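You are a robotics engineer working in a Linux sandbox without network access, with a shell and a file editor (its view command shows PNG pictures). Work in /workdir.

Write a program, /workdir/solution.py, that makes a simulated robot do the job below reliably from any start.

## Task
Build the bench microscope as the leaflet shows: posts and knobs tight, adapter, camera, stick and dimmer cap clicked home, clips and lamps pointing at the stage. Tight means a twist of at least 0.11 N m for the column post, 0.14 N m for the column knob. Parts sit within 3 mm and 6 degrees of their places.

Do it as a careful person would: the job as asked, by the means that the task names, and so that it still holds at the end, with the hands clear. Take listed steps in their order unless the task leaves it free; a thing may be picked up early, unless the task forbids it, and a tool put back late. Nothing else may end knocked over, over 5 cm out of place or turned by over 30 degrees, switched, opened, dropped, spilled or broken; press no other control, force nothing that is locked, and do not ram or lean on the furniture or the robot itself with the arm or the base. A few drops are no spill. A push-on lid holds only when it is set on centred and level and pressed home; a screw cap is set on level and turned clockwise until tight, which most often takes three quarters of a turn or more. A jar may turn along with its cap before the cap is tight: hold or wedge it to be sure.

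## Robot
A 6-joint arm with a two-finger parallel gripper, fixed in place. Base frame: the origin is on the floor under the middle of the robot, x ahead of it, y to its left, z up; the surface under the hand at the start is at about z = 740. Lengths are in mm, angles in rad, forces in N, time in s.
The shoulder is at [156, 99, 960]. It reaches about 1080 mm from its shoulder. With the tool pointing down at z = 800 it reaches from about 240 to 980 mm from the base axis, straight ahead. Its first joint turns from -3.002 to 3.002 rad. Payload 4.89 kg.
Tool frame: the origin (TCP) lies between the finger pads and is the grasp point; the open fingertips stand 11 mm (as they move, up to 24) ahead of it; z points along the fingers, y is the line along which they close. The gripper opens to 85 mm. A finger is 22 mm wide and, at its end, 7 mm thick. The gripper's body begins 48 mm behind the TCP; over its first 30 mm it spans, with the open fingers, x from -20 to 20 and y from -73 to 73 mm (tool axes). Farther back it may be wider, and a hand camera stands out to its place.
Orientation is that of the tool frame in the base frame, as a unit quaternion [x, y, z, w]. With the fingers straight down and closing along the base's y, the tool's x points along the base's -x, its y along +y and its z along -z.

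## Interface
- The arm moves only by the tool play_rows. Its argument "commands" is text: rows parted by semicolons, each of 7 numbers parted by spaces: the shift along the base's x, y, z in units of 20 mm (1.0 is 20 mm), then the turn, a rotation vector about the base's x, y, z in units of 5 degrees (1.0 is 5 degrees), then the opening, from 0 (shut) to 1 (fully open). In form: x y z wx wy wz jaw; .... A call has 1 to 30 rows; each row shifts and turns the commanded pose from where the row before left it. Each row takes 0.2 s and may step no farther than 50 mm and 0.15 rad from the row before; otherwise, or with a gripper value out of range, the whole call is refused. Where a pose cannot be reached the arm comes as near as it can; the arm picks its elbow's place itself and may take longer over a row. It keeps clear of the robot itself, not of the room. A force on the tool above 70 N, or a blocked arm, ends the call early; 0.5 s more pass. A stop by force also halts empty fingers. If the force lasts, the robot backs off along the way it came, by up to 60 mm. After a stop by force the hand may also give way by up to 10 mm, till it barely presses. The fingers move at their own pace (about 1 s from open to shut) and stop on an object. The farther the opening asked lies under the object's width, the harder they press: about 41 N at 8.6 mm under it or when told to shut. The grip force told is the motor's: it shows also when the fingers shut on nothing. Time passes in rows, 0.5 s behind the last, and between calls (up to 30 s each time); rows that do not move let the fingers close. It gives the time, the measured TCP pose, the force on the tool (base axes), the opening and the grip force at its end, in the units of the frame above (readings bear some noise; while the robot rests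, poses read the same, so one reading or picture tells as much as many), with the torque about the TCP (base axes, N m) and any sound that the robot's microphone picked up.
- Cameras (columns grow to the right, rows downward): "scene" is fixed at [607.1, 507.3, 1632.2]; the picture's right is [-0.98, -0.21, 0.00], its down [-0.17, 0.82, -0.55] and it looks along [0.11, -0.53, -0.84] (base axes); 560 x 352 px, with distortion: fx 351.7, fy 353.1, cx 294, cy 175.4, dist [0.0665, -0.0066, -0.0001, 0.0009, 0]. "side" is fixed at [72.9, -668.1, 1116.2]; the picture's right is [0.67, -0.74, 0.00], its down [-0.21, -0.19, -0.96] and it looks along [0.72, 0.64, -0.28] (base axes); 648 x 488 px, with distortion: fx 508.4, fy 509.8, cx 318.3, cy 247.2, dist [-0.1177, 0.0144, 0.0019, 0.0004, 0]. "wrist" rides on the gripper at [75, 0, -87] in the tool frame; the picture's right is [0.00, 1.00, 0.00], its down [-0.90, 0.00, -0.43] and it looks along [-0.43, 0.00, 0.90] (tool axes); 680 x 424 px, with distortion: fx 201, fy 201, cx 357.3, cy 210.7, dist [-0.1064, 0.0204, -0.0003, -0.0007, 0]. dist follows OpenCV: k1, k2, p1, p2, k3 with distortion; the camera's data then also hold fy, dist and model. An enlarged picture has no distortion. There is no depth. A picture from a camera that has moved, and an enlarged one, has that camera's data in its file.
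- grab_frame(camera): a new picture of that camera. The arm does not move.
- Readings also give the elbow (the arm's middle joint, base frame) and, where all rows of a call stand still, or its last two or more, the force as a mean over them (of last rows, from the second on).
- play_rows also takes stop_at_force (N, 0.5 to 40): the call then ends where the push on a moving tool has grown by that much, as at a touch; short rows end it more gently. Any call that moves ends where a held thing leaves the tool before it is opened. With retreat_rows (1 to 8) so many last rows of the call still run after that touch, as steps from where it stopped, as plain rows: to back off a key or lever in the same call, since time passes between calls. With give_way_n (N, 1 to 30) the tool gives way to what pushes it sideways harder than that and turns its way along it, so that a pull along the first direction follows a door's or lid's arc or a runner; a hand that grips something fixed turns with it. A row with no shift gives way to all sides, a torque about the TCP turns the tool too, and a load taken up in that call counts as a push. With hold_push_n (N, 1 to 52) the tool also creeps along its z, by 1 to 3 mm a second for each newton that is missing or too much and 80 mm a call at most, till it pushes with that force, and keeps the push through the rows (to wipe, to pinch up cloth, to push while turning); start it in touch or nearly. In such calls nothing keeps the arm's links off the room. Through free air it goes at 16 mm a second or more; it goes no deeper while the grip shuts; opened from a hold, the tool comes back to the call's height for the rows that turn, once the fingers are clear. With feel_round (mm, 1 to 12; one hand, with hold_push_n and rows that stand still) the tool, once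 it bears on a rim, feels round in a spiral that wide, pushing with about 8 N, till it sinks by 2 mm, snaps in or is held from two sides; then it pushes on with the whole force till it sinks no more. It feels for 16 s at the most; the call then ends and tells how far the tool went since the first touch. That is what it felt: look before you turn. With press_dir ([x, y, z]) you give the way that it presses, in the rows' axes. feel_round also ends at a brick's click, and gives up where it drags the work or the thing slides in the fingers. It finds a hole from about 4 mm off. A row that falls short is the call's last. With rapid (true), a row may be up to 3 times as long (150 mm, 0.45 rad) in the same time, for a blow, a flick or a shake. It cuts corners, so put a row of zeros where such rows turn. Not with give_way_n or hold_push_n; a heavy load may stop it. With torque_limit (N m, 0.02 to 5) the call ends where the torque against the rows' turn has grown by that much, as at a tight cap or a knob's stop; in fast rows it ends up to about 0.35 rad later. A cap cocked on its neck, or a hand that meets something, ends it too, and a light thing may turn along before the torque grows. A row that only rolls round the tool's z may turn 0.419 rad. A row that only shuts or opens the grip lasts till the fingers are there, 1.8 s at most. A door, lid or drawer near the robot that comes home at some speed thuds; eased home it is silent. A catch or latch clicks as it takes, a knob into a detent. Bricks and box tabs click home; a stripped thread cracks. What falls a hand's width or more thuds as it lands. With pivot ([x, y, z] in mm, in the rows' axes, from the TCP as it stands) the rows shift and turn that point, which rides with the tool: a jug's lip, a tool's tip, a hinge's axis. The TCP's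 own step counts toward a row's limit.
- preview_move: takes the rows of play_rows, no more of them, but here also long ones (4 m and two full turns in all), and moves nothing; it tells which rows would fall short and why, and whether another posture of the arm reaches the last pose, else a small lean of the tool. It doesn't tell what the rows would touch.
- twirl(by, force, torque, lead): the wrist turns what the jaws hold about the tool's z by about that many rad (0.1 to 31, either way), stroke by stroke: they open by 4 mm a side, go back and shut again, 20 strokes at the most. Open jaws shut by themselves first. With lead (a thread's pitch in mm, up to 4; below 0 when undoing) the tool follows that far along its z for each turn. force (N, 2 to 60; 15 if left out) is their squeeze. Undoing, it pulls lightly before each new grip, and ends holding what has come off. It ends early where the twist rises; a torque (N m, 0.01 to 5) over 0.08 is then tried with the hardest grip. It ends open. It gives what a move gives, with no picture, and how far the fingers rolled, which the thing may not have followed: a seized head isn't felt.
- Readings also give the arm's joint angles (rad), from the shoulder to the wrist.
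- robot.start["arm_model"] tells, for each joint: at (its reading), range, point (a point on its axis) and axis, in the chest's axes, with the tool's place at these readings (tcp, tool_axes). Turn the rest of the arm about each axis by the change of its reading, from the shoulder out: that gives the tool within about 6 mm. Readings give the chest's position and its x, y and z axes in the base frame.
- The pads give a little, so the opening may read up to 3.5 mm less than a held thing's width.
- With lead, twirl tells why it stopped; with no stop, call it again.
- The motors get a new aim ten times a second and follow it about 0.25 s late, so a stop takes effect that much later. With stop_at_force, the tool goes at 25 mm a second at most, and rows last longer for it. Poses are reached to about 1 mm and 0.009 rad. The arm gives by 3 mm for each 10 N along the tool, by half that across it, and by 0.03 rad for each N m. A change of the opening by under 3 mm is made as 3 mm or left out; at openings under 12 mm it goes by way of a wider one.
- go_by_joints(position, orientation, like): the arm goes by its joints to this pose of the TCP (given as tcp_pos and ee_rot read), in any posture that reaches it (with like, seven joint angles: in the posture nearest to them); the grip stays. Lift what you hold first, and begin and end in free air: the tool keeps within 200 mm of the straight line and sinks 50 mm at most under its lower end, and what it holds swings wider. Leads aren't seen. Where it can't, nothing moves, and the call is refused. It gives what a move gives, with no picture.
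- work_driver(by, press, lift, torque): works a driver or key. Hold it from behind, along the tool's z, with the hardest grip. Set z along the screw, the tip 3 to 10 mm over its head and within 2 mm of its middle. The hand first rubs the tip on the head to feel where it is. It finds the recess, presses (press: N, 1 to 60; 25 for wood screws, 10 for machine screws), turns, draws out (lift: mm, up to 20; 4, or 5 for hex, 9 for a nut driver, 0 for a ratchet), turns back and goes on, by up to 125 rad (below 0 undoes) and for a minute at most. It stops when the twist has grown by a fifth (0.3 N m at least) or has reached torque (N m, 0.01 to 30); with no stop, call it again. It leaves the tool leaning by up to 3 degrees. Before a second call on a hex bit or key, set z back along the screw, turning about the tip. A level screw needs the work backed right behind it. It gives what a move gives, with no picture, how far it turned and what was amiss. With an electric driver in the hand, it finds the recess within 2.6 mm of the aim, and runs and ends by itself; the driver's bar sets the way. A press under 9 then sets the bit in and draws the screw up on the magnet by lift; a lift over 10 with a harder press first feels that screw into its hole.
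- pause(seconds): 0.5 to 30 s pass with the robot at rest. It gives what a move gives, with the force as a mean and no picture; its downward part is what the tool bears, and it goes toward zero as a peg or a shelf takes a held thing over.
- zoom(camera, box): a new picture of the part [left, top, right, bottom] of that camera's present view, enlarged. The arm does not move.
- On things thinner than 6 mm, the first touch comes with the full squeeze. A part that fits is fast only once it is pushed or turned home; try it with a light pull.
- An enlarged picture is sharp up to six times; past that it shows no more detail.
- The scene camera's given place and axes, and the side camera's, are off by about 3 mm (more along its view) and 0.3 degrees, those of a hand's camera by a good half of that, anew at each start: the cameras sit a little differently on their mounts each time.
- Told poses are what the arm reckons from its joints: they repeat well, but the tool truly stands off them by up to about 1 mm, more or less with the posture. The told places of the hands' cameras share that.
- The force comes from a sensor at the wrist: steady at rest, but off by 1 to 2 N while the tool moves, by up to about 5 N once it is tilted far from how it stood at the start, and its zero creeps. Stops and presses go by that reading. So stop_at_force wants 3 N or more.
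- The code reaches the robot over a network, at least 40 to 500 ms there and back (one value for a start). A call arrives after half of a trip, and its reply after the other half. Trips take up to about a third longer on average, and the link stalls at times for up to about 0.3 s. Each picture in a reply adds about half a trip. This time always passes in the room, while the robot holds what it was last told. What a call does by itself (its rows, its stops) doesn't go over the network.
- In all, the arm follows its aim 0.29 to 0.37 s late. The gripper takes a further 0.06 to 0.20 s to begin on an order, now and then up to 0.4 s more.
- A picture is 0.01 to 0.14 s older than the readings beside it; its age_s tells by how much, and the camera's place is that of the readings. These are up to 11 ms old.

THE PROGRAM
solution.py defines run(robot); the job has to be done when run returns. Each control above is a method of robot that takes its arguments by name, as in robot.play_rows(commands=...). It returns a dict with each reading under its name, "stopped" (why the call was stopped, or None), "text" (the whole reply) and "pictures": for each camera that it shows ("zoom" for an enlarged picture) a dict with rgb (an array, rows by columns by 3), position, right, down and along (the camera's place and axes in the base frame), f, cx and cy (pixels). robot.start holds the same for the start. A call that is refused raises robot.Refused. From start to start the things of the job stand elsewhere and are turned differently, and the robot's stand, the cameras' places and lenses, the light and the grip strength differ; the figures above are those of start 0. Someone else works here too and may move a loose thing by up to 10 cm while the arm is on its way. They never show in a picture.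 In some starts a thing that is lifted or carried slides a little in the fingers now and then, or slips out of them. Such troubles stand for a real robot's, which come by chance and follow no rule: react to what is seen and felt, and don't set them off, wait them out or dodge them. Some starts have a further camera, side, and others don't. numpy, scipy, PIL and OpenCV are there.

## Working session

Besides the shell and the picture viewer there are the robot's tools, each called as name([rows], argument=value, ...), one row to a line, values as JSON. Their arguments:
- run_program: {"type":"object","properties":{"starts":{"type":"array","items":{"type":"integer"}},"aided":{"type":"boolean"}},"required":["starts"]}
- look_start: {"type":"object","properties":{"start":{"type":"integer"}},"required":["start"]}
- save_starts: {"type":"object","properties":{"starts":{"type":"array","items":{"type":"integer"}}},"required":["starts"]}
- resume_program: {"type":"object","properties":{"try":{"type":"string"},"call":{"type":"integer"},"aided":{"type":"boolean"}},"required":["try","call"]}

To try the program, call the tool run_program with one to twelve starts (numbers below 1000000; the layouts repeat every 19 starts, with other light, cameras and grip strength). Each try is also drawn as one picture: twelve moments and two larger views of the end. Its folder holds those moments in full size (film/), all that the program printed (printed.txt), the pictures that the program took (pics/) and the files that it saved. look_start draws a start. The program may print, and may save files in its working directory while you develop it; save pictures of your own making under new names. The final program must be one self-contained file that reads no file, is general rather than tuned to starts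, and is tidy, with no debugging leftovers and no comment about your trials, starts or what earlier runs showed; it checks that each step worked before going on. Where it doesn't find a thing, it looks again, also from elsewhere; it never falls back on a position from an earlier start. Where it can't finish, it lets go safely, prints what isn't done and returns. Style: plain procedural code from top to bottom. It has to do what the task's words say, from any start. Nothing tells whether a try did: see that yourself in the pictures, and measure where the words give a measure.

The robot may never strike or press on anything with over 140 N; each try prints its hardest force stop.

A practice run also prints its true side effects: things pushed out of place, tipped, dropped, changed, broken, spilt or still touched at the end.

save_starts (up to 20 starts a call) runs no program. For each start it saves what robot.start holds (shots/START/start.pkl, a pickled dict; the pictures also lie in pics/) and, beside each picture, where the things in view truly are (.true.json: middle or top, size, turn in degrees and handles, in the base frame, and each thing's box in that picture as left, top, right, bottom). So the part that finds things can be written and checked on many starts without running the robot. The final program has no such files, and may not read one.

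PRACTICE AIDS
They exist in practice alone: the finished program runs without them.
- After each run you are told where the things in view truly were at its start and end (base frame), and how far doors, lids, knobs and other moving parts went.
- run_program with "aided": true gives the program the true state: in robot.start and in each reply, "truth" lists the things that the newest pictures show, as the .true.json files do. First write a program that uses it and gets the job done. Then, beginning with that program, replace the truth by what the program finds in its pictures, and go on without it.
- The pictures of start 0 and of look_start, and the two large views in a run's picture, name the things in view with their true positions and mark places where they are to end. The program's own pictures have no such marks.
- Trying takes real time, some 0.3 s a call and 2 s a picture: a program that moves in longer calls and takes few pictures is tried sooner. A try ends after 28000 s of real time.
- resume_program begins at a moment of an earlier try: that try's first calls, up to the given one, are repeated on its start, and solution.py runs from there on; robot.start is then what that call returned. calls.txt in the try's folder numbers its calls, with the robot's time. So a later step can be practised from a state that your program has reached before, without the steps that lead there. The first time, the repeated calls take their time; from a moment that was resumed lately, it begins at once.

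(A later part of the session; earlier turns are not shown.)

```bash
cd /workdir/dev; cat 10_head.py 20_solids.py 30_parts.py
```

```text
"""Builds the bench microscope of the leaflet.

Every part is described as a set of convex solids. The same description serves to find the
part in the wrist camera's pictures and to plan grasps that touch nothing else.
Lengths are in mm, forces in N. Poses are 4x4 matrices in the robot's base frame.
"""
import functools
import math

import cv2
import numpy as np
from scipy.spatial import ConvexHull
from scipy.spatial.transform import Rotation

X, Y, Z = np.eye(3)
DOWN = np.diag([-1.0, 1.0, -1.0])


class Record:
    """A bundle of named values."""

    def __init__(self, **values):
        vars(self).update(values)


# ---------------------------------------------------------------- geometry

def vec(*values):
    return np.array(values, float)


def unit(v):
    return v / np.maximum(np.linalg.norm(v, axis=-1, keepdims=True), 1e-12)


def turn(axis, degrees):
    return Rotation.from_rotvec(np.multiply.outer(np.radians(degrees), axis)).as_matrix()


def pose(place=(0, 0, 0), rotation=np.eye(3)):
    place, rotation = np.asarray(place, float), np.asarray(rotation, float)
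    result = np.zeros(np.broadcast_shapes(place.shape[:-1], rotation.shape[:-2]) + (4, 4))
    result[..., :3, :3], result[..., :3, 3], result[..., 3, 3] = rotation, place, 1
    return result


def inverse(T):
    back = np.swapaxes(T[..., :3, :3], -1, -2)
    return pose(-(back @ T[..., :3, 3:])[..., 0], back)


def apply(T, points):
    if np.ndim(points) == 1:
        return T[..., :3, :3] @ points + T[..., :3, 3]
    return points @ np.swapaxes(T[..., :3, :3], -1, -2) + T[..., None, :3, 3]


def shifted(T, offset):
    return pose(T[..., :3, 3] + offset, T[..., :3, :3])


def angle_between(a, b):
    return np.degrees(np.arccos(np.clip(np.sum(unit(a) * unit(b), -1), -1, 1)))


def rotation_onto(a, b):
    """The smallest rotation that takes direction a to direction b."""
    axis = np.cross(a, b)
    if np.linalg.norm(axis) < 1e-9:
        axis = np.cross(a, X if abs(unit(a)[0]) < 0.9 else Y)
    return turn(unit(axis), angle_between(a, b))


def heading(v):
    return np.degrees(np.arctan2(v[..., 1], v[..., 0]))


def wrapped(degrees, period=360):
    return (degrees + period / 2) % period - period / 2


def directions(count):
    """Directions spread evenly over the sphere."""
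    k = np.arange(count) + 0.5
    z = 1 - 2 * k / count
    around = k * math.pi * (3 - math.sqrt(5))
    return np.stack([np.sqrt(1 - z * z) * np.cos(around), np.sqrt(1 - z * z) * np.sin(around), z], 1)


# ---------------------------------------------------------------- solids

def solid(stuff, corners):
    """A convex body of one colour."""
    hull = ConvexHull(corners)
    planes = hull.equations[np.unique(hull.equations.round(5), axis=0, return_index=True)[1]]
    return Record(stuff=stuff, hull=hull, planes=planes, corners=corners[hull.vertices], **bounds(corners))


def bounds(corners):
    middle = (corners.min(0) + corners.max(0)) / 2
    return dict(middle=middle, radius=np.linalg.norm(corners - middle, axis=1).max())


def lathe(stuff, profile, at=(0, 0, 0), lean=np.eye(3), sides=36):
    """A body of revolution; the profile lists (diameter, height)."""
    a = np.arange(sides) * 2 * math.pi / sides
    rings = [np.stack([d / 2 * np.cos(a), d / 2 * np.sin(a), np.full(sides, z)], 1) for d, z in profile]
    return solid(stuff, np.vstack(rings) @ lean.T + at)


def rod(stuff, diameter, low, high, at=(0, 0, 0)):
    return lathe(stuff, [(diameter, low), (diameter, high)], at)


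def disc(stuff, diameter, at, lean=np.eye(3)):
    """A hole or mark on a face, seen as a flat patch."""
    return lathe(stuff, [(diameter, -0.12), (diameter, 0.12)], at, lean)


def block(stuff, xs, ys, zs, rounding=0.0):
    """A box, its upright edges rounded."""
    arc = np.radians(np.linspace(0, 90, 5))
    plan = [(x + sx * rounding * (math.cos(t) - 1), y + sy * rounding * (math.sin(t) - 1))
            for x, sx in zip(sorted(xs), (-1, 1)) for y, sy in zip(sorted(ys), (-1, 1)) for t in arc]
    return solid(stuff, np.unique([(x, y, z) for x, y in plan for z in zs], axis=0).astype(float))


def depth_outside(solids, points):
    """For each point roughly its distance from the solids, negative inside."""
    depth = np.full(points.shape[:-1], np.inf)
    for s in solids:
        depth = np.minimum(depth, (points @ s.planes[:, :3].T + s.planes[:, 3]).max(-1))
    return depth


def hidden(solids, points, eye, margin=-0.05):
    """Which points the solids, grown by the margin, hide from the eye."""
    result = np.zeros(len(points), bool)
    rays = eye - points
    way = unit(rays)
    for s in solids:
        to_middle = s.middle - points
        near = np.sum(to_middle ** 2, 1) - np.sum(to_middle * way, 1) ** 2 < (s.radius + abs(margin)) ** 2
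        near &= ~result
        if near.any():
            gap = points[near] @ s.planes[:, :3].T + s.planes[:, 3] - margin
            speed = rays[near] @ s.planes[:, :3].T
            t = -gap / np.where(np.abs(speed) < 1e-9, 1e-9, speed)
            enter = np.where(speed <= -1e-9, t, 0).max(1)
            leave = np.where(speed > -1e-9, t, 1).min(1)
            result[near] = np.maximum(enter, 0) < np.minimum(leave, 1)
    return result


def edge_samples(body, spacing, random):
    """Rows of: a point on an edge, the edge's direction and the normals of its two faces."""
    hull = body.hull
    face, k = np.nonzero(hull.neighbors > np.arange(len(hull.neighbors))[:, None])
    left, right = hull.equations[face, :3], hull.equations[hull.neighbors[face, k], :3]
    a, b = hull.points[hull.simplices[face, (k + 1) % 3]], hull.points[hull.simplices[face, (k + 2) % 3]]
    counts = (np.linalg.norm(b - a, axis=1) / spacing + random.random(len(a))).astype(int)
    counts[np.sum(left * right, 1) > 0.99999] = 0
    t = np.concatenate([(np.arange(n) + 0.5) / max(n, 1) for n in counts])[:, None]
    rows = np.repeat(np.hstack([a, b - a, left, right]), counts, 0)
    return np.hstack([rows[:, :3] + t * rows[:, 3:6], unit(rows[:, 3:6]), rows[:, 6:]])


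def skin_samples(body, spacing, random):
    """Rows of: a point on the surface, its normal and the index of its colour."""
    triangles = body.hull.points[body.hull.simplices]
    areas = np.linalg.norm(np.cross(triangles[:, 1] - triangles[:, 0], triangles[:, 2] - triangles[:, 0]), axis=1) / 2
    faces = random.choice(len(areas), int(areas.sum() / spacing ** 2) + 2, p=areas / areas.sum())
    points = np.einsum('nk,nkc->nc', random.dirichlet(np.ones(3), len(faces)), triangles[faces])
    return np.column_stack([points, body.hull.equations[faces, :3], np.full(len(faces), STUFFS.index(body.stuff))])


def shape(solids):
    """Samples the edges and the skin of a set of solids."""
    corners = np.vstack([s.corners for s in solids])
    spacing = math.sqrt(bounds(corners)['radius']) / 6
    random = np.random.default_rng(0)
    edges, skin = [], []
    for body in solids:
        others = [s for s in solids if s is not body]
        alike = [s for s in others if s.stuff == body.stuff]
        rows = edge_samples(body, spacing, random)
        point, left, right = rows[:, :3], rows[:, 6:9], rows[:, 9:]
        seam = np.minimum(depth_outside(alike, point + 0.3 * left - 0.15 * right),
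                          depth_outside(alike, point + 0.3 * right - 0.15 * left)) < 0
        edges.append(rows[(depth_outside(others, point) > -0.05) & ~seam])
        rows = skin_samples(body, 2.2 * spacing, random)
        skin.append(rows[depth_outside(others, rows[:, :3]) > 0.01])
    edges, skin = np.vstack(edges), np.vstack(skin)
    return Record(solids=solids, edges=edges, skin=skin, crease=np.sum(edges[:, 6:9] * edges[:, 9:], 1) < 0.5,
                  points=np.vstack([edges[:, :3], skin[:, :3]]), corners=corners[ConvexHull(corners).vertices],
                  **bounds(corners))


def spread(index, count):
    return index[np.linspace(0, len(index) - 1, count).astype(int)] if len(index) else index


def outline(kind, eye, limit):
    """The edge samples that show from the eye, which is given in the part's frame."""
    rays = eye - kind.edges[:, :3]
    left, right = np.sum(rays * kind.edges[:, 6:9], 1) > 0, np.sum(rays * kind.edges[:, 9:], 1) > 0
    return unhidden(kind, kind.edges[(left != right) | (kind.crease & left)], eye, limit)


def facing(kind, eye, limit):
    """The skin samples that show from the eye."""
    return unhidden(kind, kind.skin[np.sum(unit(eye - kind.skin[:, :3]) * kind.skin[:, 3:6], 1) > 0.4], eye, limit)


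def unhidden(kind, samples, eye, limit):
    samples = spread(samples, min(len(samples), 2 * limit))
    samples = samples[~hidden(kind.solids, samples[:, :3], eye)]
    return spread(samples, min(len(samples), limit))


# ---------------------------------------------------------------- the parts

# Colours as multiples of the mat's colour: a pixel may be any of a stuff's tints, lit within its range.
COLOURS = {
    'mat': ([(1, 1, 1)], 0.5, 1.3),
    'table': ([(1.18, 1, 0.83)], 0.7, 1.7),
    'black': ([(1.03, 1, 1.06), (1.1, 1, 0.94)], 0.05, 0.78),
    'metal': ([(1.08, 1, 1.03), (1.14, 1, 0.9), (1, 1, 1)], 0.5, 2.6),
    'grey': ([(1.04, 1, 1.045)], 0.55, 1.55),
    'cream': ([(1.1, 1, 0.94)], 0.7, 2.1),
    'orange': ([(1.82, 1, 0.49)], 0.5, 1.5),
    'red': ([(3.9, 1, 0.88), (3, 1, 0.88)], 0.17, 0.8),
    'green': ([(0.52, 1, 0.64)], 0.55, 1.7),
    'gold': ([(1.27, 1, 0.4), (1.45, 1, 0.5)], 0.5, 1.9),
    'blue': ([(0.53, 1, 1.93)], 0.28, 1.2),
    'sky': ([(0.63, 1, 1.48)], 0.7, 1.55),
    'screen': ([(0.8, 1, 1.28), (1.03, 1, 1.04)], 0.2, 0.6),
    'any': ([], 0, 0),
}
STUFFS = list(COLOURS)

TABLE_GUESS, BASE_OVER_MAT, BASE_OVER_TABLE = 740, 18, 26
STAGE, SHAFT = vec(-18, 0, 0), vec(-71.4, -62.1, 0)
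STUDS = [vec(68, side * 30, 0) for side in (-1, 1)]
CLIP_HOLES = [vec(-18, side * 52, 0) for side in (-1, 1)]
LAMP_HOLES = [vec(30, side * 74, 0) for side in (-1, 1)]
ARM_RING, ARM_SLOT = vec(-86, 0, 0), vec(-24.6, 59.1, 20)


def barrel(diameter, low, high):
    """Where a round part can be pinched, from any side."""
    return Record(width=diameter, axes=turn(Z, np.arange(0, 360, 15)) @ Y,
                  touch=np.outer(np.arange(low + 0.5, high), Z))


def flats(axis, width, corner, *sides):
    """Where a part can be pinched along one axis: on a line or a rectangle halfway between its faces."""
    touch = np.array([corner], float)
    for side in map(np.array, sides):
        count = math.ceil(np.linalg.norm(side) / len(sides))
        touch = (touch[:, None] + np.outer((np.arange(count) + 0.5) / count, side)).reshape(-1, 3)
    return Record(width=width, axes=np.array([axis, -axis]), touch=touch)


def kind_of(solids, key, period=360, grips=(), weight=None, rests=(), count=1, perch=0, reversible=False):
    """A kind of thing, upright along its z.

    key is the index of its most telling solid and period the turn about z after which it looks
    the same (0 if it is round). weight is its centre of mass; rests are the directions, besides
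    its -z, that may point down when it lies about. perch is the height of a stand that it may be on.
    """
    kind = shape(solids)
    kind.key, kind.period, kind.grips = solids[key], period, grips
    kind.weight = kind.middle if weight is None else vec(*weight)
    kind.rests = unit(np.array([-Z, *rests], float))
    kind.count, kind.perches, kind.reversible = count, sorted({0, perch}), reversible
    kind.sights, kind.pinches = {}, {}
    return kind


def base_plate():
    solids = [block('cream', (-94, 94), (-89, 89), (-12, 0)), lathe('metal', [(6, 0), (6, 9), (4, 10)], SHAFT)]
    solids += [lathe('metal', [(6, 0), (6, 10.5), (3, 12)], at) for at in STUDS]
    solids += [disc('black', 6.5, at) for at in CLIP_HOLES] + [disc('black', 12.5, at) for at in LAMP_HOLES]
    for end, way in ((-64, 1), (28.2, -1)):
        solids.append(block('black', (end, end + 3.5 * way), (-34.1, 34.1), (0, 2)))
        solids += [block('black', (end, end + 22 * way), (30.7 * side, 34.1 * side), (0, 2)) for side in (-1, 1)]
    return kind_of(solids, 0, perch=14)


def lens_arm():
    solids = [block('cream', (-62.5, -16), (-16, 16), (0, 20)), block('cream', (-17, 17), (-46, 46), (0, 20)),
              rod('cream', 58, 0, 20, ARM_RING), block('cream', (-32, -16), (15, 75.7), (0, 20)),
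              block('black', (-31.6, -17.6), (43.1, 75.1), (20, 34)),
              block('any', (-29, -20.2), (45.7, 72.5), (33.9, 34.1)), disc('any', 44.6, ARM_RING + 20 * Z)]
    solids += [disc('any', 16.8, (0, side * 30, 20)) for side in (-1, 1)]
    return kind_of(solids, 0, 360, [flats(Y, 32, (-58, 0, 0), 24 * X, 20 * Z), flats(X, 34, (0, -46, 0), 28 * Y, 20 * Z)],
                   (-29, 9, 10))


def side_lamp():
    lean = turn(Y, 110)
    solids = [lathe('black', [(10, -11.5), (16, -7.5), (16, 17)], 62 * Z, lean), rod('metal', 8, 28, 62),
              lathe('metal', [(18, 11), (18, 27.4), (8, 29.5)]), lathe('metal', [(10, 0), (12, 2), (12, 11)]),
              disc('any', 13, 62 * Z + 17 * lean[:, 2], lean)]
    grips = [flats(Y, 16, 62 * Z - 7.5 * lean[:, 2], 24 * lean[:, 2]), barrel(18, 11, 27), barrel(8, 31, 52)]
    return kind_of(solids, 0, 360, grips, (1, 0, 34), [Y, -Y], count=2)


def stage_clip():
    solids = [lathe('black', [(13, 19.2), (13, 30), (11, 31)]), block('metal', (-4, 35.5), (-4, 4), (18.4, 19.2)),
              rod('metal', 10, 10, 18.4), lathe('metal', [(4, 0), (6, 1), (6, 10)])]
    rests = [(0.07, 1, 0), (0.07, -1, 0), (0.48, 0, -0.88), (0.37, 0, 0.93), Z, (-1, 0, -0.18),
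             (0.06, 0.9, 0.4), (0.06, -0.9, 0.4), (0.2, 0.9, -0.35), (0.2, -0.9, -0.35)]
    grips = [barrel(13, 19.2, 30), barrel(10, 10, 18), barrel(6, 1, 10),
             flats(Z, 31, (-2, -2, 15.5), 4 * X, 4 * Y), flats(Z, 0.8, (8, -4, 18.8), 27 * X, 8 * Y)]
    return kind_of(solids, 0, 360, grips, (3, 0, 19), rests, count=2, perch=4)


def small_monitor():
    solids = [block('cream', (-5.7, 6), (-40, 40), (22, 78), 1), block('screen', (-6, -5), (-39, 39), (23, 77.5)),
              block('any', (-4, 4), (-13, 13), (0, 22))]
    solids += [disc('metal', 4.5, (-6, y, 28.5), turn(Y, 90)) for y in (-17, -5.7, 5.7, 17)]
    return kind_of(solids, 1, 360, [flats(X, 12, (0, -40, 22), 80 * Y, 56 * Z)], (0, 0, 48), [X, -X])


def rack(width, length, bore, holes):
    return kind_of([block('grey', (-width / 2, width / 2), (-length / 2, length / 2), (0, 14))]
                   + [disc('black', bore, (0, y, 14)) for y in holes], 0)


def catalogue():
    kinds = {
        'mat': kind_of([block('mat', (-155, 155), (-350, 350), (-0.5, 0), 12)], 0, 180),
        'base': base_plate(),
        'lens arm': lens_arm(),
        'stage plate': kind_of([block('sky', (-42, 42), (-30, 30), (0, 7.4), 3)], 0, 180,
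                               [flats(Y, 60, (-39, 0, 0), 78 * X, 7.4 * Z)], perch=8, reversible=True),
        'camera': kind_of([block('red', (-25, 25), (-25, 25), (9, 36), 3.5), rod('any', 34, 0, 9),
                           block('any', (-4.85, 4.85), (-8.6, 8.6), (36, 42.5))], 0, 180,
                          [flats(Y, 50, (-21, 0, 9), 42 * X, 27 * Z), flats(X, 50, (0, -21, 9), 42 * Y, 27 * Z)],
                          rests=[X, Y, (0.3, 0, 0.95), (0, 0.37, 0.93)]),
        'monitor': small_monitor(),
        'ring light': kind_of([rod('black', 58, 20, 32), rod('black', 44, 0, 20), rod('gold', 58.2, 23.7, 28.7),
                               disc('black', 33, 32 * Z), disc('black', 33, 0 * Z)], 0, 0,
                              [barrel(58, 20, 32), barrel(44, 0, 20)], (0, 0, 20), [Z, X, (0.94, 0, -0.33), (0.22, 0, -0.98)]),
        'zoom lens': kind_of([lathe('black', [(42, 46.4), (42, 74.3), (39, 75.8)]), lathe('black', [(28, 0), (32, 2), (32, 46.4)]),
                              lathe('black', [(23, 75.8), (23, 83), (20.4, 84.3)]), disc('any', 16, 84.3 * Z)], 0, 0,
                             [barrel(42, 47, 74), barrel(32, 2, 46)], (0, 0, 45), [(0.99, 0, -0.12), Z]),
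        'spacer tube': kind_of([rod('black', 26, 0, 74), disc('any', 17, 74 * Z), disc('any', 17, 0 * Z)], 0, 0,
                               [barrel(26, 0, 74)], rests=[X], count=2, reversible=True),
        'adapter': kind_of([rod('gold', 34.2, 0, 15), lathe('gold', [(23, 15), (23, 20.8), (20, 22.3)]),
                            disc('any', 16, 22.3 * Z), disc('gold', 23.6, 0 * Z)], 0, 0,
                           [barrel(34, 0, 15), barrel(23, 15, 21)], rests=[X, Z]),
        'dimmer cap': kind_of([lathe('orange', [(22, 0), (22, 15.3), (20, 16.3)]), disc('any', 6.6, 0 * Z)], 0, 0,
                              [barrel(22, 0, 15)], rests=[X, Z]),
        'column knob': kind_of([lathe('blue', [(28, 12), (28, 22.2), (25, 23.7)]), rod('blue', 20, 0, 12),
                                disc('any', 7, 0 * Z)], 0, 0, [barrel(28, 12, 22), barrel(20, 0, 12)], (0, 0, 14),
                               [X, Z, (0.95, 0, -0.31)], count=2),
        'stick': kind_of([block('green', (-4, 4), (-8.5, 8.5), (10, 36), 2.5), block('metal', (-2.25, 2.25), (-6, 6), (0, 10))],
                         0, 180, [flats(X, 8, (0, -6, 15), 12 * Y, 21 * Z), flats(Y, 17, (-2, 0, 15), 4 * X, 21 * Z)],
                         rests=[X, Y]),
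        'lamp rack': rack(30, 100, 12.5, (-30, 30)),
        'clip rack': rack(30, 80, 6.5, (-20, 25)),
        'side lamp': side_lamp(),
        'column post': kind_of([lathe('metal', [(16, 0), (16, 91.5), (13, 93)]), lathe('metal', [(6, 93), (6, 103.5), (3, 105)])],
                               0, 0, [barrel(16, 0, 91)], (0, 0, 47), [X], count=2),
        'stage clip': stage_clip(),
        'peg': kind_of([rod('grey', 16, 0, 10)], 0, 0, count=2),
        'stand': kind_of([block('grey', (-32, 32), (-22, 22), (0, 8))], 0, 180),
    }
    for name, kind in kinds.items():
        kind.name = name
    return kinds


@functools.lru_cache(64)
def gripper(width):
    """The hand at an opening, in the tool's frame: pads, fingers, links, body and camera."""
    inner, tip = width / 2, fingertip(width)
    solids = []
    for side in (-1, 1):
        pad = [(x, side * y, z) for x, z in ((11, tip - 37.5), (11, tip - 3), (8, tip)) for y in (inner, inner + 7.3)]
        back = [(8, side * y, z) for y, z in ((inner + 7, tip - 38), (inner + 14, tip - 38), (inner + 14, tip - 11),
                                              (inner + 10, tip - 6.5), (inner + 7, tip - 6.5))]
        link = [(x, side * y, z) for x, y, z in ((14, inner + 1, tip - 42), (12, inner + 15, tip - 37), (9, inner + 32, tip - 49),
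                                                 (17, 55 + 0.22 * width, -70), (19.5, 45, -92), (19.5, 7, -75))]
        solids += [solid('black', np.array(part + [(-x, y, z) for x, y, z in part])) for part in (pad, back, link)]
    palm = [(sx * x, sy * y, z) for x, y, z in ((12, 18, -47), (19, 38, -72), (20, 42, -100)) for sx in (-1, 1) for sy in (-1, 1)]
    return solids + [solid('black', np.array(palm, float)), lathe('black', [(80, -96), (90, -200)], sides=8),
                     block('black', (-56, -30), (-16, 16), (-124, -83)), block('black', (37, 96), (-16, 16), (-127, -83))]


def fingertip(width):
    """How far the fingertips stand ahead of the tool's origin."""
    return math.sqrt(57.5 ** 2 - (width / 2 - 5.7) ** 2) - 33
```

```bash
cd /workdir/dev; cat 35_vision.py 36_search.py 40_arm.py
```

```text
# ---------------------------------------------------------------- matching parts to pictures

SIDES = directions(140)
EDGE_SAMPLES, SKIN_SAMPLES = 40, 16
LOOSE = vec(10, 10, 10, 20, 20, 20)


def camera_pose(picture):
    u, _, vt = np.linalg.svd(np.stack([picture['right'], picture['down'], picture['along']], 1))
    return pose(picture['position'], u @ vt)


def view_of(job, picture):
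    told = camera_pose(picture)
    return Record(told=told, pose=told @ job.mount_error, f=picture['f'], centre=vec(picture['cx'], picture['cy']),
                  image=cv2.GaussianBlur(picture['rgb'], (0, 0), 0.8), size=vec(*picture['rgb'].shape[1::-1]),
                  hand=Record(kind=Record(solids=gripper(round(job.width))[:7]), pose=job.tool), edges=None)


def project(view, points):
    """Pixel coordinates, and pixels per mm, of points in the base frame."""
    seen = apply(inverse(view.pose), points)
    scale = view.f / np.maximum(seen[..., 2], 5)
    return seen[..., :2] * scale[..., None] + view.centre, scale


def in_picture(view, pixels, border=0):
    return np.all((pixels > border) & (pixels < view.size - 2 - border), -1)


def frames(view, points, radius):
    """Whether balls of a radius round the points reach into the picture."""
    pixels, scale = project(view, points)
    return in_picture(view, pixels, -radius * scale[..., None])


def colour_table(mat):
    """How well each of 32 x 32 x 32 colours fits each stuff, given the colour of the mat."""
    cube = np.stack(np.meshgrid(*[np.arange(4, 256, 8, dtype=np.float32)] * 3, indexing='ij'), -1).reshape(-1, 3)
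    table = np.zeros((len(STUFFS), len(cube)), np.float32)
    for row, (tints, dim, bright) in zip(table, COLOURS.values()):
        for tint in tints:
            for light in np.geomspace(dim, bright, 16):
                expected = np.minimum(mat * tint * light, 252)
                tolerance = 0.025 + 0.1 * math.log(max(tint) / min(tint)) + 3 / (expected.mean() + 25)
                ratio = np.log((cube + 25) / (expected + 25).astype(np.float32))
                level = ratio.mean(1)
                misfit = np.sum((ratio - level[:, None]) ** 2, 1) / tolerance ** 2 + (level / 0.12) ** 2
                np.maximum(row, np.exp(-0.5 * misfit), out=row)
    table[STUFFS.index('any')] = 0.5
    return np.minimum(1.3 * table, 1)


def prepare(view, things):
    """Makes a view's half-size maps: colours, distances to edges of each direction, and what is covered."""
    if view.edges is None:
        soft = np.log(view.image.astype(np.float32) + 25) * 1000
        dx, dy = cv2.Sobel(soft, cv2.CV_32F, 1, 0), cv2.Sobel(soft, cv2.CV_32F, 0, 1)
        rows, cols = np.nonzero(cv2.Canny(dx.astype(np.int16), dy.astype(np.int16), 110, 180, L2gradient=True))
        dx, dy = dx[rows, cols], dy[rows, cols]
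        along = np.arctan2(dx, -dy)[np.arange(len(rows)), np.argmax(dx * dx + dy * dy, 1)] * 8 / math.pi
        small = (view.image[::2, ::2] >> 3).astype(np.uint16)
        view.colours = small[..., 0] << 10 | small[..., 1] << 5 | small[..., 2]
        view.edges = np.empty((8, *view.colours.shape), np.uint8)
        for k in range(8):
            blank = np.ones(view.colours.shape, np.uint8)
            alike = np.abs(wrapped(along - k, 8)) < 1
            blank[rows[alike] // 2, cols[alike] // 2] = 0
            view.edges[k] = np.minimum(4 * cv2.distanceTransform(blank, cv2.DIST_L2, 3), 255)
        view.nearest = view.edges.min(0)
    view.covered = np.zeros(view.colours.shape, np.uint8)
    for thing in [view.hand, *things]:
        for body in thing.kind.solids:
            pixels = project(view, apply(thing.pose, body.corners))[0].clip(-9000, 9000)
            cv2.fillConvexPoly(view.covered, cv2.convexHull(np.round(pixels / 2).astype(np.int32)), 1)
    view.covered[[0, -1]] = view.covered[:, [0, -1]] = 1


def cells(view, cols, rows):
    """Flat indices of pixels in the half-size maps; what lies outside lands on their covered rim."""
    height, width = view.colours.shape
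    return (rows / 2).clip(0, height - 1).astype(np.int32) * width + (cols / 2).clip(0, width - 1).astype(np.int32)


def sight(kind, side, stride):
    """Edge points, points a step along those edges and skin points, as seen from one side; and the skin's stuffs."""
    if (side, stride) not in kind.sights:
        eye = kind.middle + 250 * SIDES[side]
        edges = spread(outline(kind, eye, EDGE_SAMPLES), EDGE_SAMPLES // stride)
        skin = spread(facing(kind, eye, SKIN_SAMPLES), SKIN_SAMPLES // stride)
        points = np.vstack([edges[:, :3], edges[:, :3] + edges[:, 3:6], skin[:, :3]])
        kind.sights[side, stride] = np.vstack([points.T, np.ones(len(points))]).astype(np.float32), skin[:, 6].astype(int)
    return kind.sights[side, stride]


def rate(job, kind, poses, views, slack, stride=1):
    """How well the part fits the prepared views at each pose, from 0 to 1; slack is the misfit allowed."""
    total, weights, count = np.zeros(len(poses)), np.full(len(poses), 0.4), EDGE_SAMPLES // stride
    middles = apply(poses, kind.middle)
    for view in views:
        inside = np.flatnonzero(frames(view, middles, 0.5 * kind.radius))
        lens = np.array([[view.f, 0, view.centre[0]], [0, view.f, view.centre[1]], [0, 0, 1]]) @ inverse(view.pose)[:3]
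        for index in np.array_split(inside, len(inside) // 2000 + 1) if len(inside) else []:
            towards = np.einsum('ki,kij->kj', view.pose[:3, 3] - middles[index], poses[index, :3, :3])
            sides, which = np.unique(np.argmax(towards @ SIDES.T, 1), return_inverse=True)
            points, stuffs = (np.array(column)[which] for column in zip(*[sight(kind, side, stride) for side in sides]))
            cols, rows, depth = np.swapaxes((lens @ poses[index]).astype(np.float32) @ points, 0, 1)
            cols, rows = cols / np.maximum(depth, 5), rows / np.maximum(depth, 5)
            way = np.arctan2(rows[:, count:2 * count] - rows[:, :count], cols[:, count:2 * count] - cols[:, :count])
            edge, skin = cells(view, cols[:, :count], rows[:, :count]), cells(view, cols[:, 2 * count:], rows[:, 2 * count:])
            distance = view.edges.take(((way * (8 / math.pi) + 8.5).astype(np.int32) & 7) * view.colours.size + edge)
            misfit = distance / (2 * float(slack * view.f) / np.maximum(depth[:, :1], 5) + 2)
            free_edge, free_skin = view.covered.take(edge) == 0, view.covered.take(skin) == 0
            edge_fit = np.where(free_edge, np.exp(-0.5 * misfit ** 2), 0.3).mean(1)
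            skin_fit = np.where(free_skin, job.colours[stuffs, view.colours.take(skin)], 0.6).mean(1)
            total[index] += free_edge.mean(1) * edge_fit * (0.25 + 0.75 * skin_fit)
            weights[index] += free_edge.mean(1)
    return total / weights


def climb(job, kind, poses, views, steps, freedom=np.ones(6), axes=np.eye(3)):
    """Improves each pose by random trials of shrinking size; returns the poses, best first, and their ratings."""
    for step in steps:
        moves = job.random.normal(size=(len(poses), 36, 6)) * freedom * step * job.random.uniform(0.3, 1, (36, 1))
        moves[:, 0] = 0
        turns = Rotation.from_rotvec(moves[..., 3:].reshape(-1, 3) @ axes.T * (1.5 / kind.radius)).as_matrix()
        trials = nudged(poses[:, None], moves[..., :3] @ axes.T, turns.reshape(len(poses), 36, 3, 3), kind.middle)
        ratings = rate(job, kind, trials.reshape(-1, 4, 4), views, step).reshape(len(poses), 36)
        poses, ratings = trials[np.arange(len(poses)), ratings.argmax(1)], ratings.max(1)
    order = np.argsort(-ratings)
    return poses[order], ratings[order]


def nudged(poses, shift, rotation, about):
    """The poses shifted, and turned about a point of the part."""
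    turned = rotation @ poses[..., :3, :3]
    return pose(apply(poses, about) + shift - turned @ about, turned)


def nearest_edges(view, pixels, normals, reach):
    """Offsets, along the normals, to the best edges within reach (pixels), and how clear those are."""
    step = max(0.5, reach / 10)
    offsets = np.arange(-math.ceil(reach / step) - 2, math.ceil(reach / step) + 3) * step
    lines = pixels[:, None] + offsets[:, None] * normals[:, None]
    profile = sum(cv2.remap(view.image, (lines + side * normals[:, None, ::-1] * (1, -1)).astype(np.float32), None,
                            cv2.INTER_LINEAR).astype(np.float32) for side in (-1.5, 0, 1.5)) / 3
    slope = np.linalg.norm(profile[:, 2:] - profile[:, :-2], axis=2) / (profile.mean((1, 2))[:, None] + 30)
    before, here, after = slope[:, :-2], slope[:, 1:-1], slope[:, 2:]
    clear = np.where((here >= before) & (here > after), here ** 2 / (here ** 2 + (0.1 * step) ** 2), 0)
    best = np.arange(len(pixels)), np.argmax(clear * np.exp(-(offsets[2:-2] / reach) ** 2), 1)
    between = 0.5 * (before - after)[best] / np.minimum((before - 2 * here + after)[best], -1e-9)
    return offsets[2:-2][best[1]] + step * between.clip(-1, 1), clear[best]


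def in_sight(view, points, others):
    """Which points show in the view, with neither the hand nor other things before them."""
    shows = in_picture(view, project(view, points)[0], 4)
    for other in [view.hand, *others]:
        back = inverse(other.pose)
        shows[shows] = ~hidden(other.kind.solids, apply(back, points[shows]), apply(back, view.pose[:3, 3]),
                               0.8 if other is view.hand else -0.4)
    return shows


def refine(job, kind, start, views, others, reaches=(3, 2, 1.2, 0.8, 0.6), doubt=LOOSE, axes=np.eye(3), calibrate=False):
    """Fits the part's edges to those in the views, by least squares.

    doubt tells how far (mm, degrees) the pose may differ from the start along the axes. Each view may
    shift a little, as the arm's readings do. With calibrate the camera's seat on the hand is fitted too.
    """
    views = [view for view in views if frames(view, apply(start, kind.middle), 0.7 * kind.radius)]
    place, state = start, np.zeros(12 + 3 * len(views))
    prior = np.diag(np.r_[doubt[:3], np.radians(doubt[3:]), vec(4, 4, 6, 0.01, 0.01, 0.01) * (1 if calibrate else 1e-4),
                          np.full(3 * len(views), 0.35)] ** -2)
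    prior[:3, :3], prior[3:6, 3:6] = axes @ prior[:3, :3] @ axes.T, axes @ prior[3:6, 3:6] @ axes.T
    others = [other for other in others if may_hide(other, kind, start, views)]
    for number, reach in enumerate(reaches):
        if number % 2 == 0:
            samples = [outline(kind, apply(inverse(place), view.pose[:3, 3]), 130) for view in views]
            shown = [in_sight(view, apply(place, rows[:, :3]), others) for view, rows in zip(views, samples)]
        rows = []
        for k, view in enumerate(views):
            if shown[k].sum() > 5:
                slopes, misses, clear, sigma = edge_equations(view, kind, place, samples[k][shown[k]], reach,
                                                              state[6:12], state[12 + 3 * k:15 + 3 * k])
                block_row = np.zeros((len(misses), len(state)))
                block_row[:, :12], block_row[:, 12 + 3 * k:15 + 3 * k] = slopes, -slopes[:, :3]
                rows.append((block_row, misses, clear, sigma))
        if not rows:
            return Record(kind=kind, pose=start, edges=0.0, colour=0.0, quality=0.0, shown=0.0)
        slopes, misses, clear, sigma = (np.concatenate(column) for column in zip(*rows))
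        change = np.zeros(len(state))
        for _ in range(4):
            weight = 0.15 * clear / sigma ** 2 / (1 + ((misses - slopes @ change) / (0.3 * reach + sigma)) ** 2) ** 2
            change = np.linalg.solve(slopes.T @ (slopes * weight[:, None]) + prior, slopes.T @ (weight * misses) - prior @ state)
        state += change
        place = nudged(place, change[:3], Rotation.from_rotvec(change[3:6]).as_matrix(), kind.middle)
    edges = np.mean(clear * np.exp(-0.5 * ((misses - slopes @ change) / (1.3 * sigma)) ** 2))
    colour = colour_fit(job, kind, place, views, others)
    return Record(kind=kind, pose=place, edges=edges, colour=colour, quality=edges * (0.25 + 0.75 * colour),
                  shown=sum(s.mean() for s in shown if len(s)),
                  mount_change=pose(state[6:9], Rotation.from_rotvec(state[9:12]).as_matrix()))


def edge_equations(view, kind, place, samples, reach, mount_change, shift):
    """For edge samples: how their images move with part and camera, and how far off the edges are (mm)."""
    camera = shifted(view.pose @ pose(mount_change[:3], Rotation.from_rotvec(mount_change[3:]).as_matrix()), shift)
    points = apply(place, samples[:, :3])
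    seen = apply(inverse(camera), points)
    way = samples[:, 3:6] @ place[:3, :3].T @ camera[:3, :3]
    flat, scale = seen[:, :2] / seen[:, 2:], view.f / seen[:, 2]
    normals = unit(way[:, :2] - flat * way[:, 2:])[:, ::-1] * (1, -1)
    offsets, clear = nearest_edges(view, flat * view.f + view.centre, normals, max(2, reach * scale.mean()))
    across = np.column_stack([normals, -np.sum(normals * flat, 1)])
    outward = across @ camera[:3, :3].T
    slopes = np.hstack([outward, np.cross(points - apply(place, kind.middle), outward), -across, -np.cross(seen, across)])
    return slopes, offsets / scale, clear, 0.15 + 0.4 / scale


def may_hide(other, kind, place, views):
    """Whether another thing lies near enough to a line of sight on the part to hide some of it."""
    target, between = apply(place, kind.middle), apply(other.pose, other.kind.middle)
    ways = unit(np.reshape([view.pose[:3, 3] for view in views], (-1, 3)) - target)
    nearest = target + np.maximum(ways @ (between - target), 0)[:, None] * ways
    return np.any(np.linalg.norm(nearest - between, axis=1) < kind.radius + other.kind.radius)


def colour_fit(job, kind, place, views, others):
    fits = [np.zeros(1)]
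    for view in views:
        skin = facing(kind, apply(inverse(place), view.pose[:3, 3]), 40)
        skin = skin[in_sight(view, apply(place, skin[:, :3]), others) & (skin[:, 6] != STUFFS.index('any'))]
        cols, rows = np.round(project(view, apply(place, skin[:, :3]))[0]).astype(int).T
        fits.append(job.colours[skin[:, 6].astype(int), (view.image[rows, cols] >> 3) @ np.array([1024, 32, 1])])
    return np.concatenate(fits).mean()


# ---------------------------------------------------------------- searching for parts

def ground(job, points):
    """The height of table, mat or base plate under each point."""
    height = np.full(points.shape[:-1], float(job.table))
    for slab in job.slabs:
        local = (points[..., :2] - slab.pose[:2, 3]) @ slab.pose[:2, :2]
        height[np.all(np.abs(local) < slab.kind.corners[:, :2].max(0), -1)] = slab.pose[2, 3]
    return height


def middle_of(thing):
    return apply(thing.pose, thing.kind.middle)


def grid(middle, half_x, half_y, spacing):
    xs, ys = np.meshgrid(np.arange(-half_x, half_x + 0.1, spacing), np.arange(-half_y, half_y + 0.1, spacing), indexing='ij')
    return np.stack([xs.ravel(), ys.ravel(), np.zeros(xs.size)], 1) + middle


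def resting(kind, down, step=15):
    """The rotations of a part that lies with the given direction down."""
    period = kind.period if abs(down[2]) > 0.999 else 360
    return turn(Z, np.arange(0, max(period, 1), step)) @ rotation_onto(down, -Z)


def promise(job, key, points, views):
    """How well the prepared views agree that a solid is at each point: its colour there, and an edge nearby."""
    total, count = np.zeros(len(points)), np.full(len(points), 0.5)
    left, reach = np.arange(len(points)), np.median(np.ptp(key.corners, axis=0)) / 2 + 2
    for view in views:
        pixels, scale = project(view, points[left])
        index = cells(view, *pixels.T)
        free = view.covered.ravel()[index] == 0
        edged = view.nearest.ravel()[index] < 2 * reach * scale
        total[left] += free * edged * job.colours[STUFFS.index(key.stuff), view.colours.ravel()[index]]
        count[left] += free
        left = left[count[left] - 2 * total[left] < 2.5]
    return total / count


def distinct(kind, poses, apart, limit):
    """The first poses that differ from one another by some mm."""
    marks = kind.middle + kind.radius * np.array([Z, -Z, X] if kind.period == 360 else [Z, -Z])
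    marks, kept = apply(poses, marks), []
    left = np.arange(len(poses))
    while len(left) and len(kept) < limit:
        kept.append(left[0])
        left = left[np.linalg.norm(marks[left] - marks[left[0]], axis=2).max(1) > apart]
    return poses[kept]


def first_guesses(job, kind, patch, views):
    """Poses at which a part would rest within a patch (middle, half sizes) and roughly match the views."""
    spacing = np.clip(kind.radius / 12, 2.5, 6)
    keys, guesses = grid(*patch, spacing), []
    levels = ground(job, keys)
    for down, perch in [(-Z, perch) for perch in kind.perches] + [(down, 0) for down in kind.rests[1:]]:
        rotations = resting(kind, down)
        keys[:, 2] = levels + perch + np.max((kind.corners - kind.key.middle) @ down)
        fit = promise(job, kind.key, keys, views)
        seeds = np.argsort(-fit)[:min(np.sum(fit > 0.45), 20000 // len(rotations))]
        poses = pose(keys[seeds, None] - rotations @ kind.key.middle, rotations).reshape(-1, 4, 4)
        for stride, kept in ((4, 2000), (1, 600)):
            poses = poses[np.argsort(-rate(job, kind, poses, views, 1.2 * spacing, stride))[:kept]]
        guesses.extend(distinct(kind, poses, 0.4 * kind.radius, 8))
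    return guesses


def look_alikes(kind, place):
    """The poses that are easily mistaken for this one."""
    turns = [turn(X, 180)] + [turn(Z, 90), turn(Y, 180)] * (kind.period > 0) + [turn(Z, 180)] * (kind.period == 360)
    return np.array([place @ pose(about - rotation @ about, rotation)
                     for rotation in turns for about in (kind.key.middle, kind.middle)])


def search(job, kind, patch, views, others, hints=()):
    """The best fit of a kind of part within a patch of the bench, or None."""
    for view in views:
        prepare(view, [other for other in others if other not in job.slabs or kind.key.stuff in ('cream', 'metal', 'grey')])
    fits = [refine(job, kind, hint, views, others) for hint in hints]
    guesses = [] if any(belief(job, fit, others) > 0.55 for fit in fits) else first_guesses(job, kind, patch, views)
    if guesses:
        poses, ratings = climb(job, kind, np.array(guesses), views, (3, 2.5))
        poses, ratings = climb(job, kind, poses[:16], views, (2, 1.5, 1))
        fits += [refine(job, kind, place, views, others) for place in distinct(kind, poses[ratings > 0.7 * ratings[0]], 4, 6)]
    if job.step and kind is job.step.kind and np.all(np.abs(goal_of(job, job.step)[:2, 3] - patch[0][:2]) < patch[1:]):
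        poses = goal_poses(job.step, goal_of(job, job.step))[0]
        fits.append(refine(job, kind, poses[np.argmax(rate(job, kind, poses, views, 2))], views, others))
    best = max(fits, key=lambda fit: belief(job, fit, others), default=None)
    if best is None or belief(job, best, others) == 0:
        return None
    poses, ratings = climb(job, kind, look_alikes(kind, best.pose), views, (1.5, 1))
    close = ratings > 0.75 * rate(job, kind, best.pose[None], views, 1)
    fits = [best] + [refine(job, kind, place, views, others) for place in poses[close][:4]]
    best = max(fits, key=lambda fit: belief(job, fit, others))
    best.belief = belief(job, best, others)
    return best


def belief(job, fit, others):
    """A fit's quality, lessened if little of it was seen, if it does not rest on anything or if it has misled before."""
    if any(step.kind is fit.kind and (step is job.step or step.done and step.part not in others) and engaged(job, step, fit.pose)
           for step in job.steps):
        return fit.quality * min(fit.shown / 0.5, 1)
    corners = apply(fit.pose, fit.kind.corners)
    height = np.min(corners[:, 2] - ground(job, corners))
    if fit.shown < 0.7 or height < -9 or any(overlap(fit, other) for other in others):
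        return 0
    footing = max(math.exp(-0.5 * ((height - perch) / 2.5) ** 2) for perch in fit.kind.perches)
    misled = sum(old.kind is fit.kind and np.linalg.norm(middle_of(old) - middle_of(fit)) < 10 for old in job.mirages)
    return fit.quality * (0.65 + 0.35 * footing) * fit.shown / (fit.shown + 0.25) * 0.7 ** misled


def overlap(a, b):
    if np.linalg.norm(middle_of(a) - middle_of(b)) > a.kind.radius + b.kind.radius:
        return False
    depth = depth_outside(b.kind.solids, apply(inverse(b.pose) @ a.pose, a.kind.skin[::5, :3]))
    return np.mean(depth < 0.5) > 0.3


# ---------------------------------------------------------------- the arm

def read_arm(start):
    """Link lengths and joint ranges of the six-joint arm."""
    model = start['arm_model']
    points = np.array(model['point'])[[0, 1, 3, 4, 5, 6]] + start['chest position']
    tcp = np.array(model['tcp']) + start['chest position']
    across, along = np.array(model['axis'][1]), np.array(model['axis'][6])
    flat = np.eye(3) - np.outer(across, across)
    forward = -np.array(model['axis'][5])
    return Record(origin=vec(*points[0, :2], points[1, 2]), side=(points[4] - points[0]) @ across,
                  upper=np.linalg.norm(flat @ (points[2] - points[1])),
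                  fore=np.linalg.norm(flat @ (points[3] - points[2])),
                  wrist=(points[5] - points[4]) @ forward, hand=(tcp - points[4]) @ along,
                  ranges=np.array(model['range'])[[0, 1, 3, 4, 5, 6]])


def joints_for(arm, tools):
    """Joint angles for tool poses, elbow up, and whether they are comfortably within reach."""
    centre = tools[..., :3, 3] - arm.hand * tools[..., :3, 2] - arm.origin
    span = np.maximum(np.linalg.norm(centre[..., :2], axis=-1), arm.side + 1)
    pan = np.arctan2(centre[..., 1], centre[..., 0]) - np.arcsin(arm.side / span)
    rest = turn(Z, -np.degrees(pan)) @ tools[..., :3, :3] @ DOWN
    pitch = np.arctan2(rest[..., 0, 2], rest[..., 2, 2])
    swing = np.arcsin(np.clip(rest[..., 1, 2], -1, 1))
    roll = -np.arctan2(rest[..., 1, 0], rest[..., 1, 1])
    out = np.sqrt(span ** 2 - arm.side ** 2) - arm.wrist * np.cos(pitch)
    up = centre[..., 2] + arm.wrist * np.sin(pitch)
    elbow = np.arccos(np.clip((out ** 2 + up ** 2 - arm.upper ** 2 - arm.fore ** 2) / (2 * arm.upper * arm.fore), -1, 1))
    lift = np.arctan2(out, up) - np.arctan2(arm.fore * np.sin(elbow), arm.upper + arm.fore * np.cos(elbow))
    joints = np.stack([pan, lift, elbow, lift + elbow - pitch, swing + math.pi / 2, roll], -1)
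    in_range = np.all((joints > arm.ranges[:, 0] + 0.1) & (joints < arm.ranges[:, 1] - 0.1), -1)
    off_stand = (out * np.cos(pan) > 200) | ((out > 190) & (up > 0))
    return joints, in_range & off_stand & (elbow > 0.3) & (np.abs(swing) < 0.97) & (np.abs(pitch) < 1.3)


def arm_points(arm, joints):
    """Elbow, both wrist joints, the wrist's centre and the tool's pose."""
    pan, lift, elbow, bend, swing, roll = np.degrees(np.moveaxis(joints, -1, 0))
    plane = turn(Z, pan)
    wrist = plane @ turn(Y, lift + elbow - bend)
    rotation = wrist @ turn(X, 90 - swing) @ DOWN @ turn(Z, roll)
    a = arm.origin + arm.upper * (plane @ turn(Y, lift))[..., 2]
    b = a + arm.fore * (plane @ turn(Y, lift + elbow))[..., 2]
    c = b + arm.side * plane[..., 1]
    d = c + arm.wrist * wrist[..., 0]
    return a, b, c, d, pose(d + arm.hand * rotation[..., 2], rotation)
```

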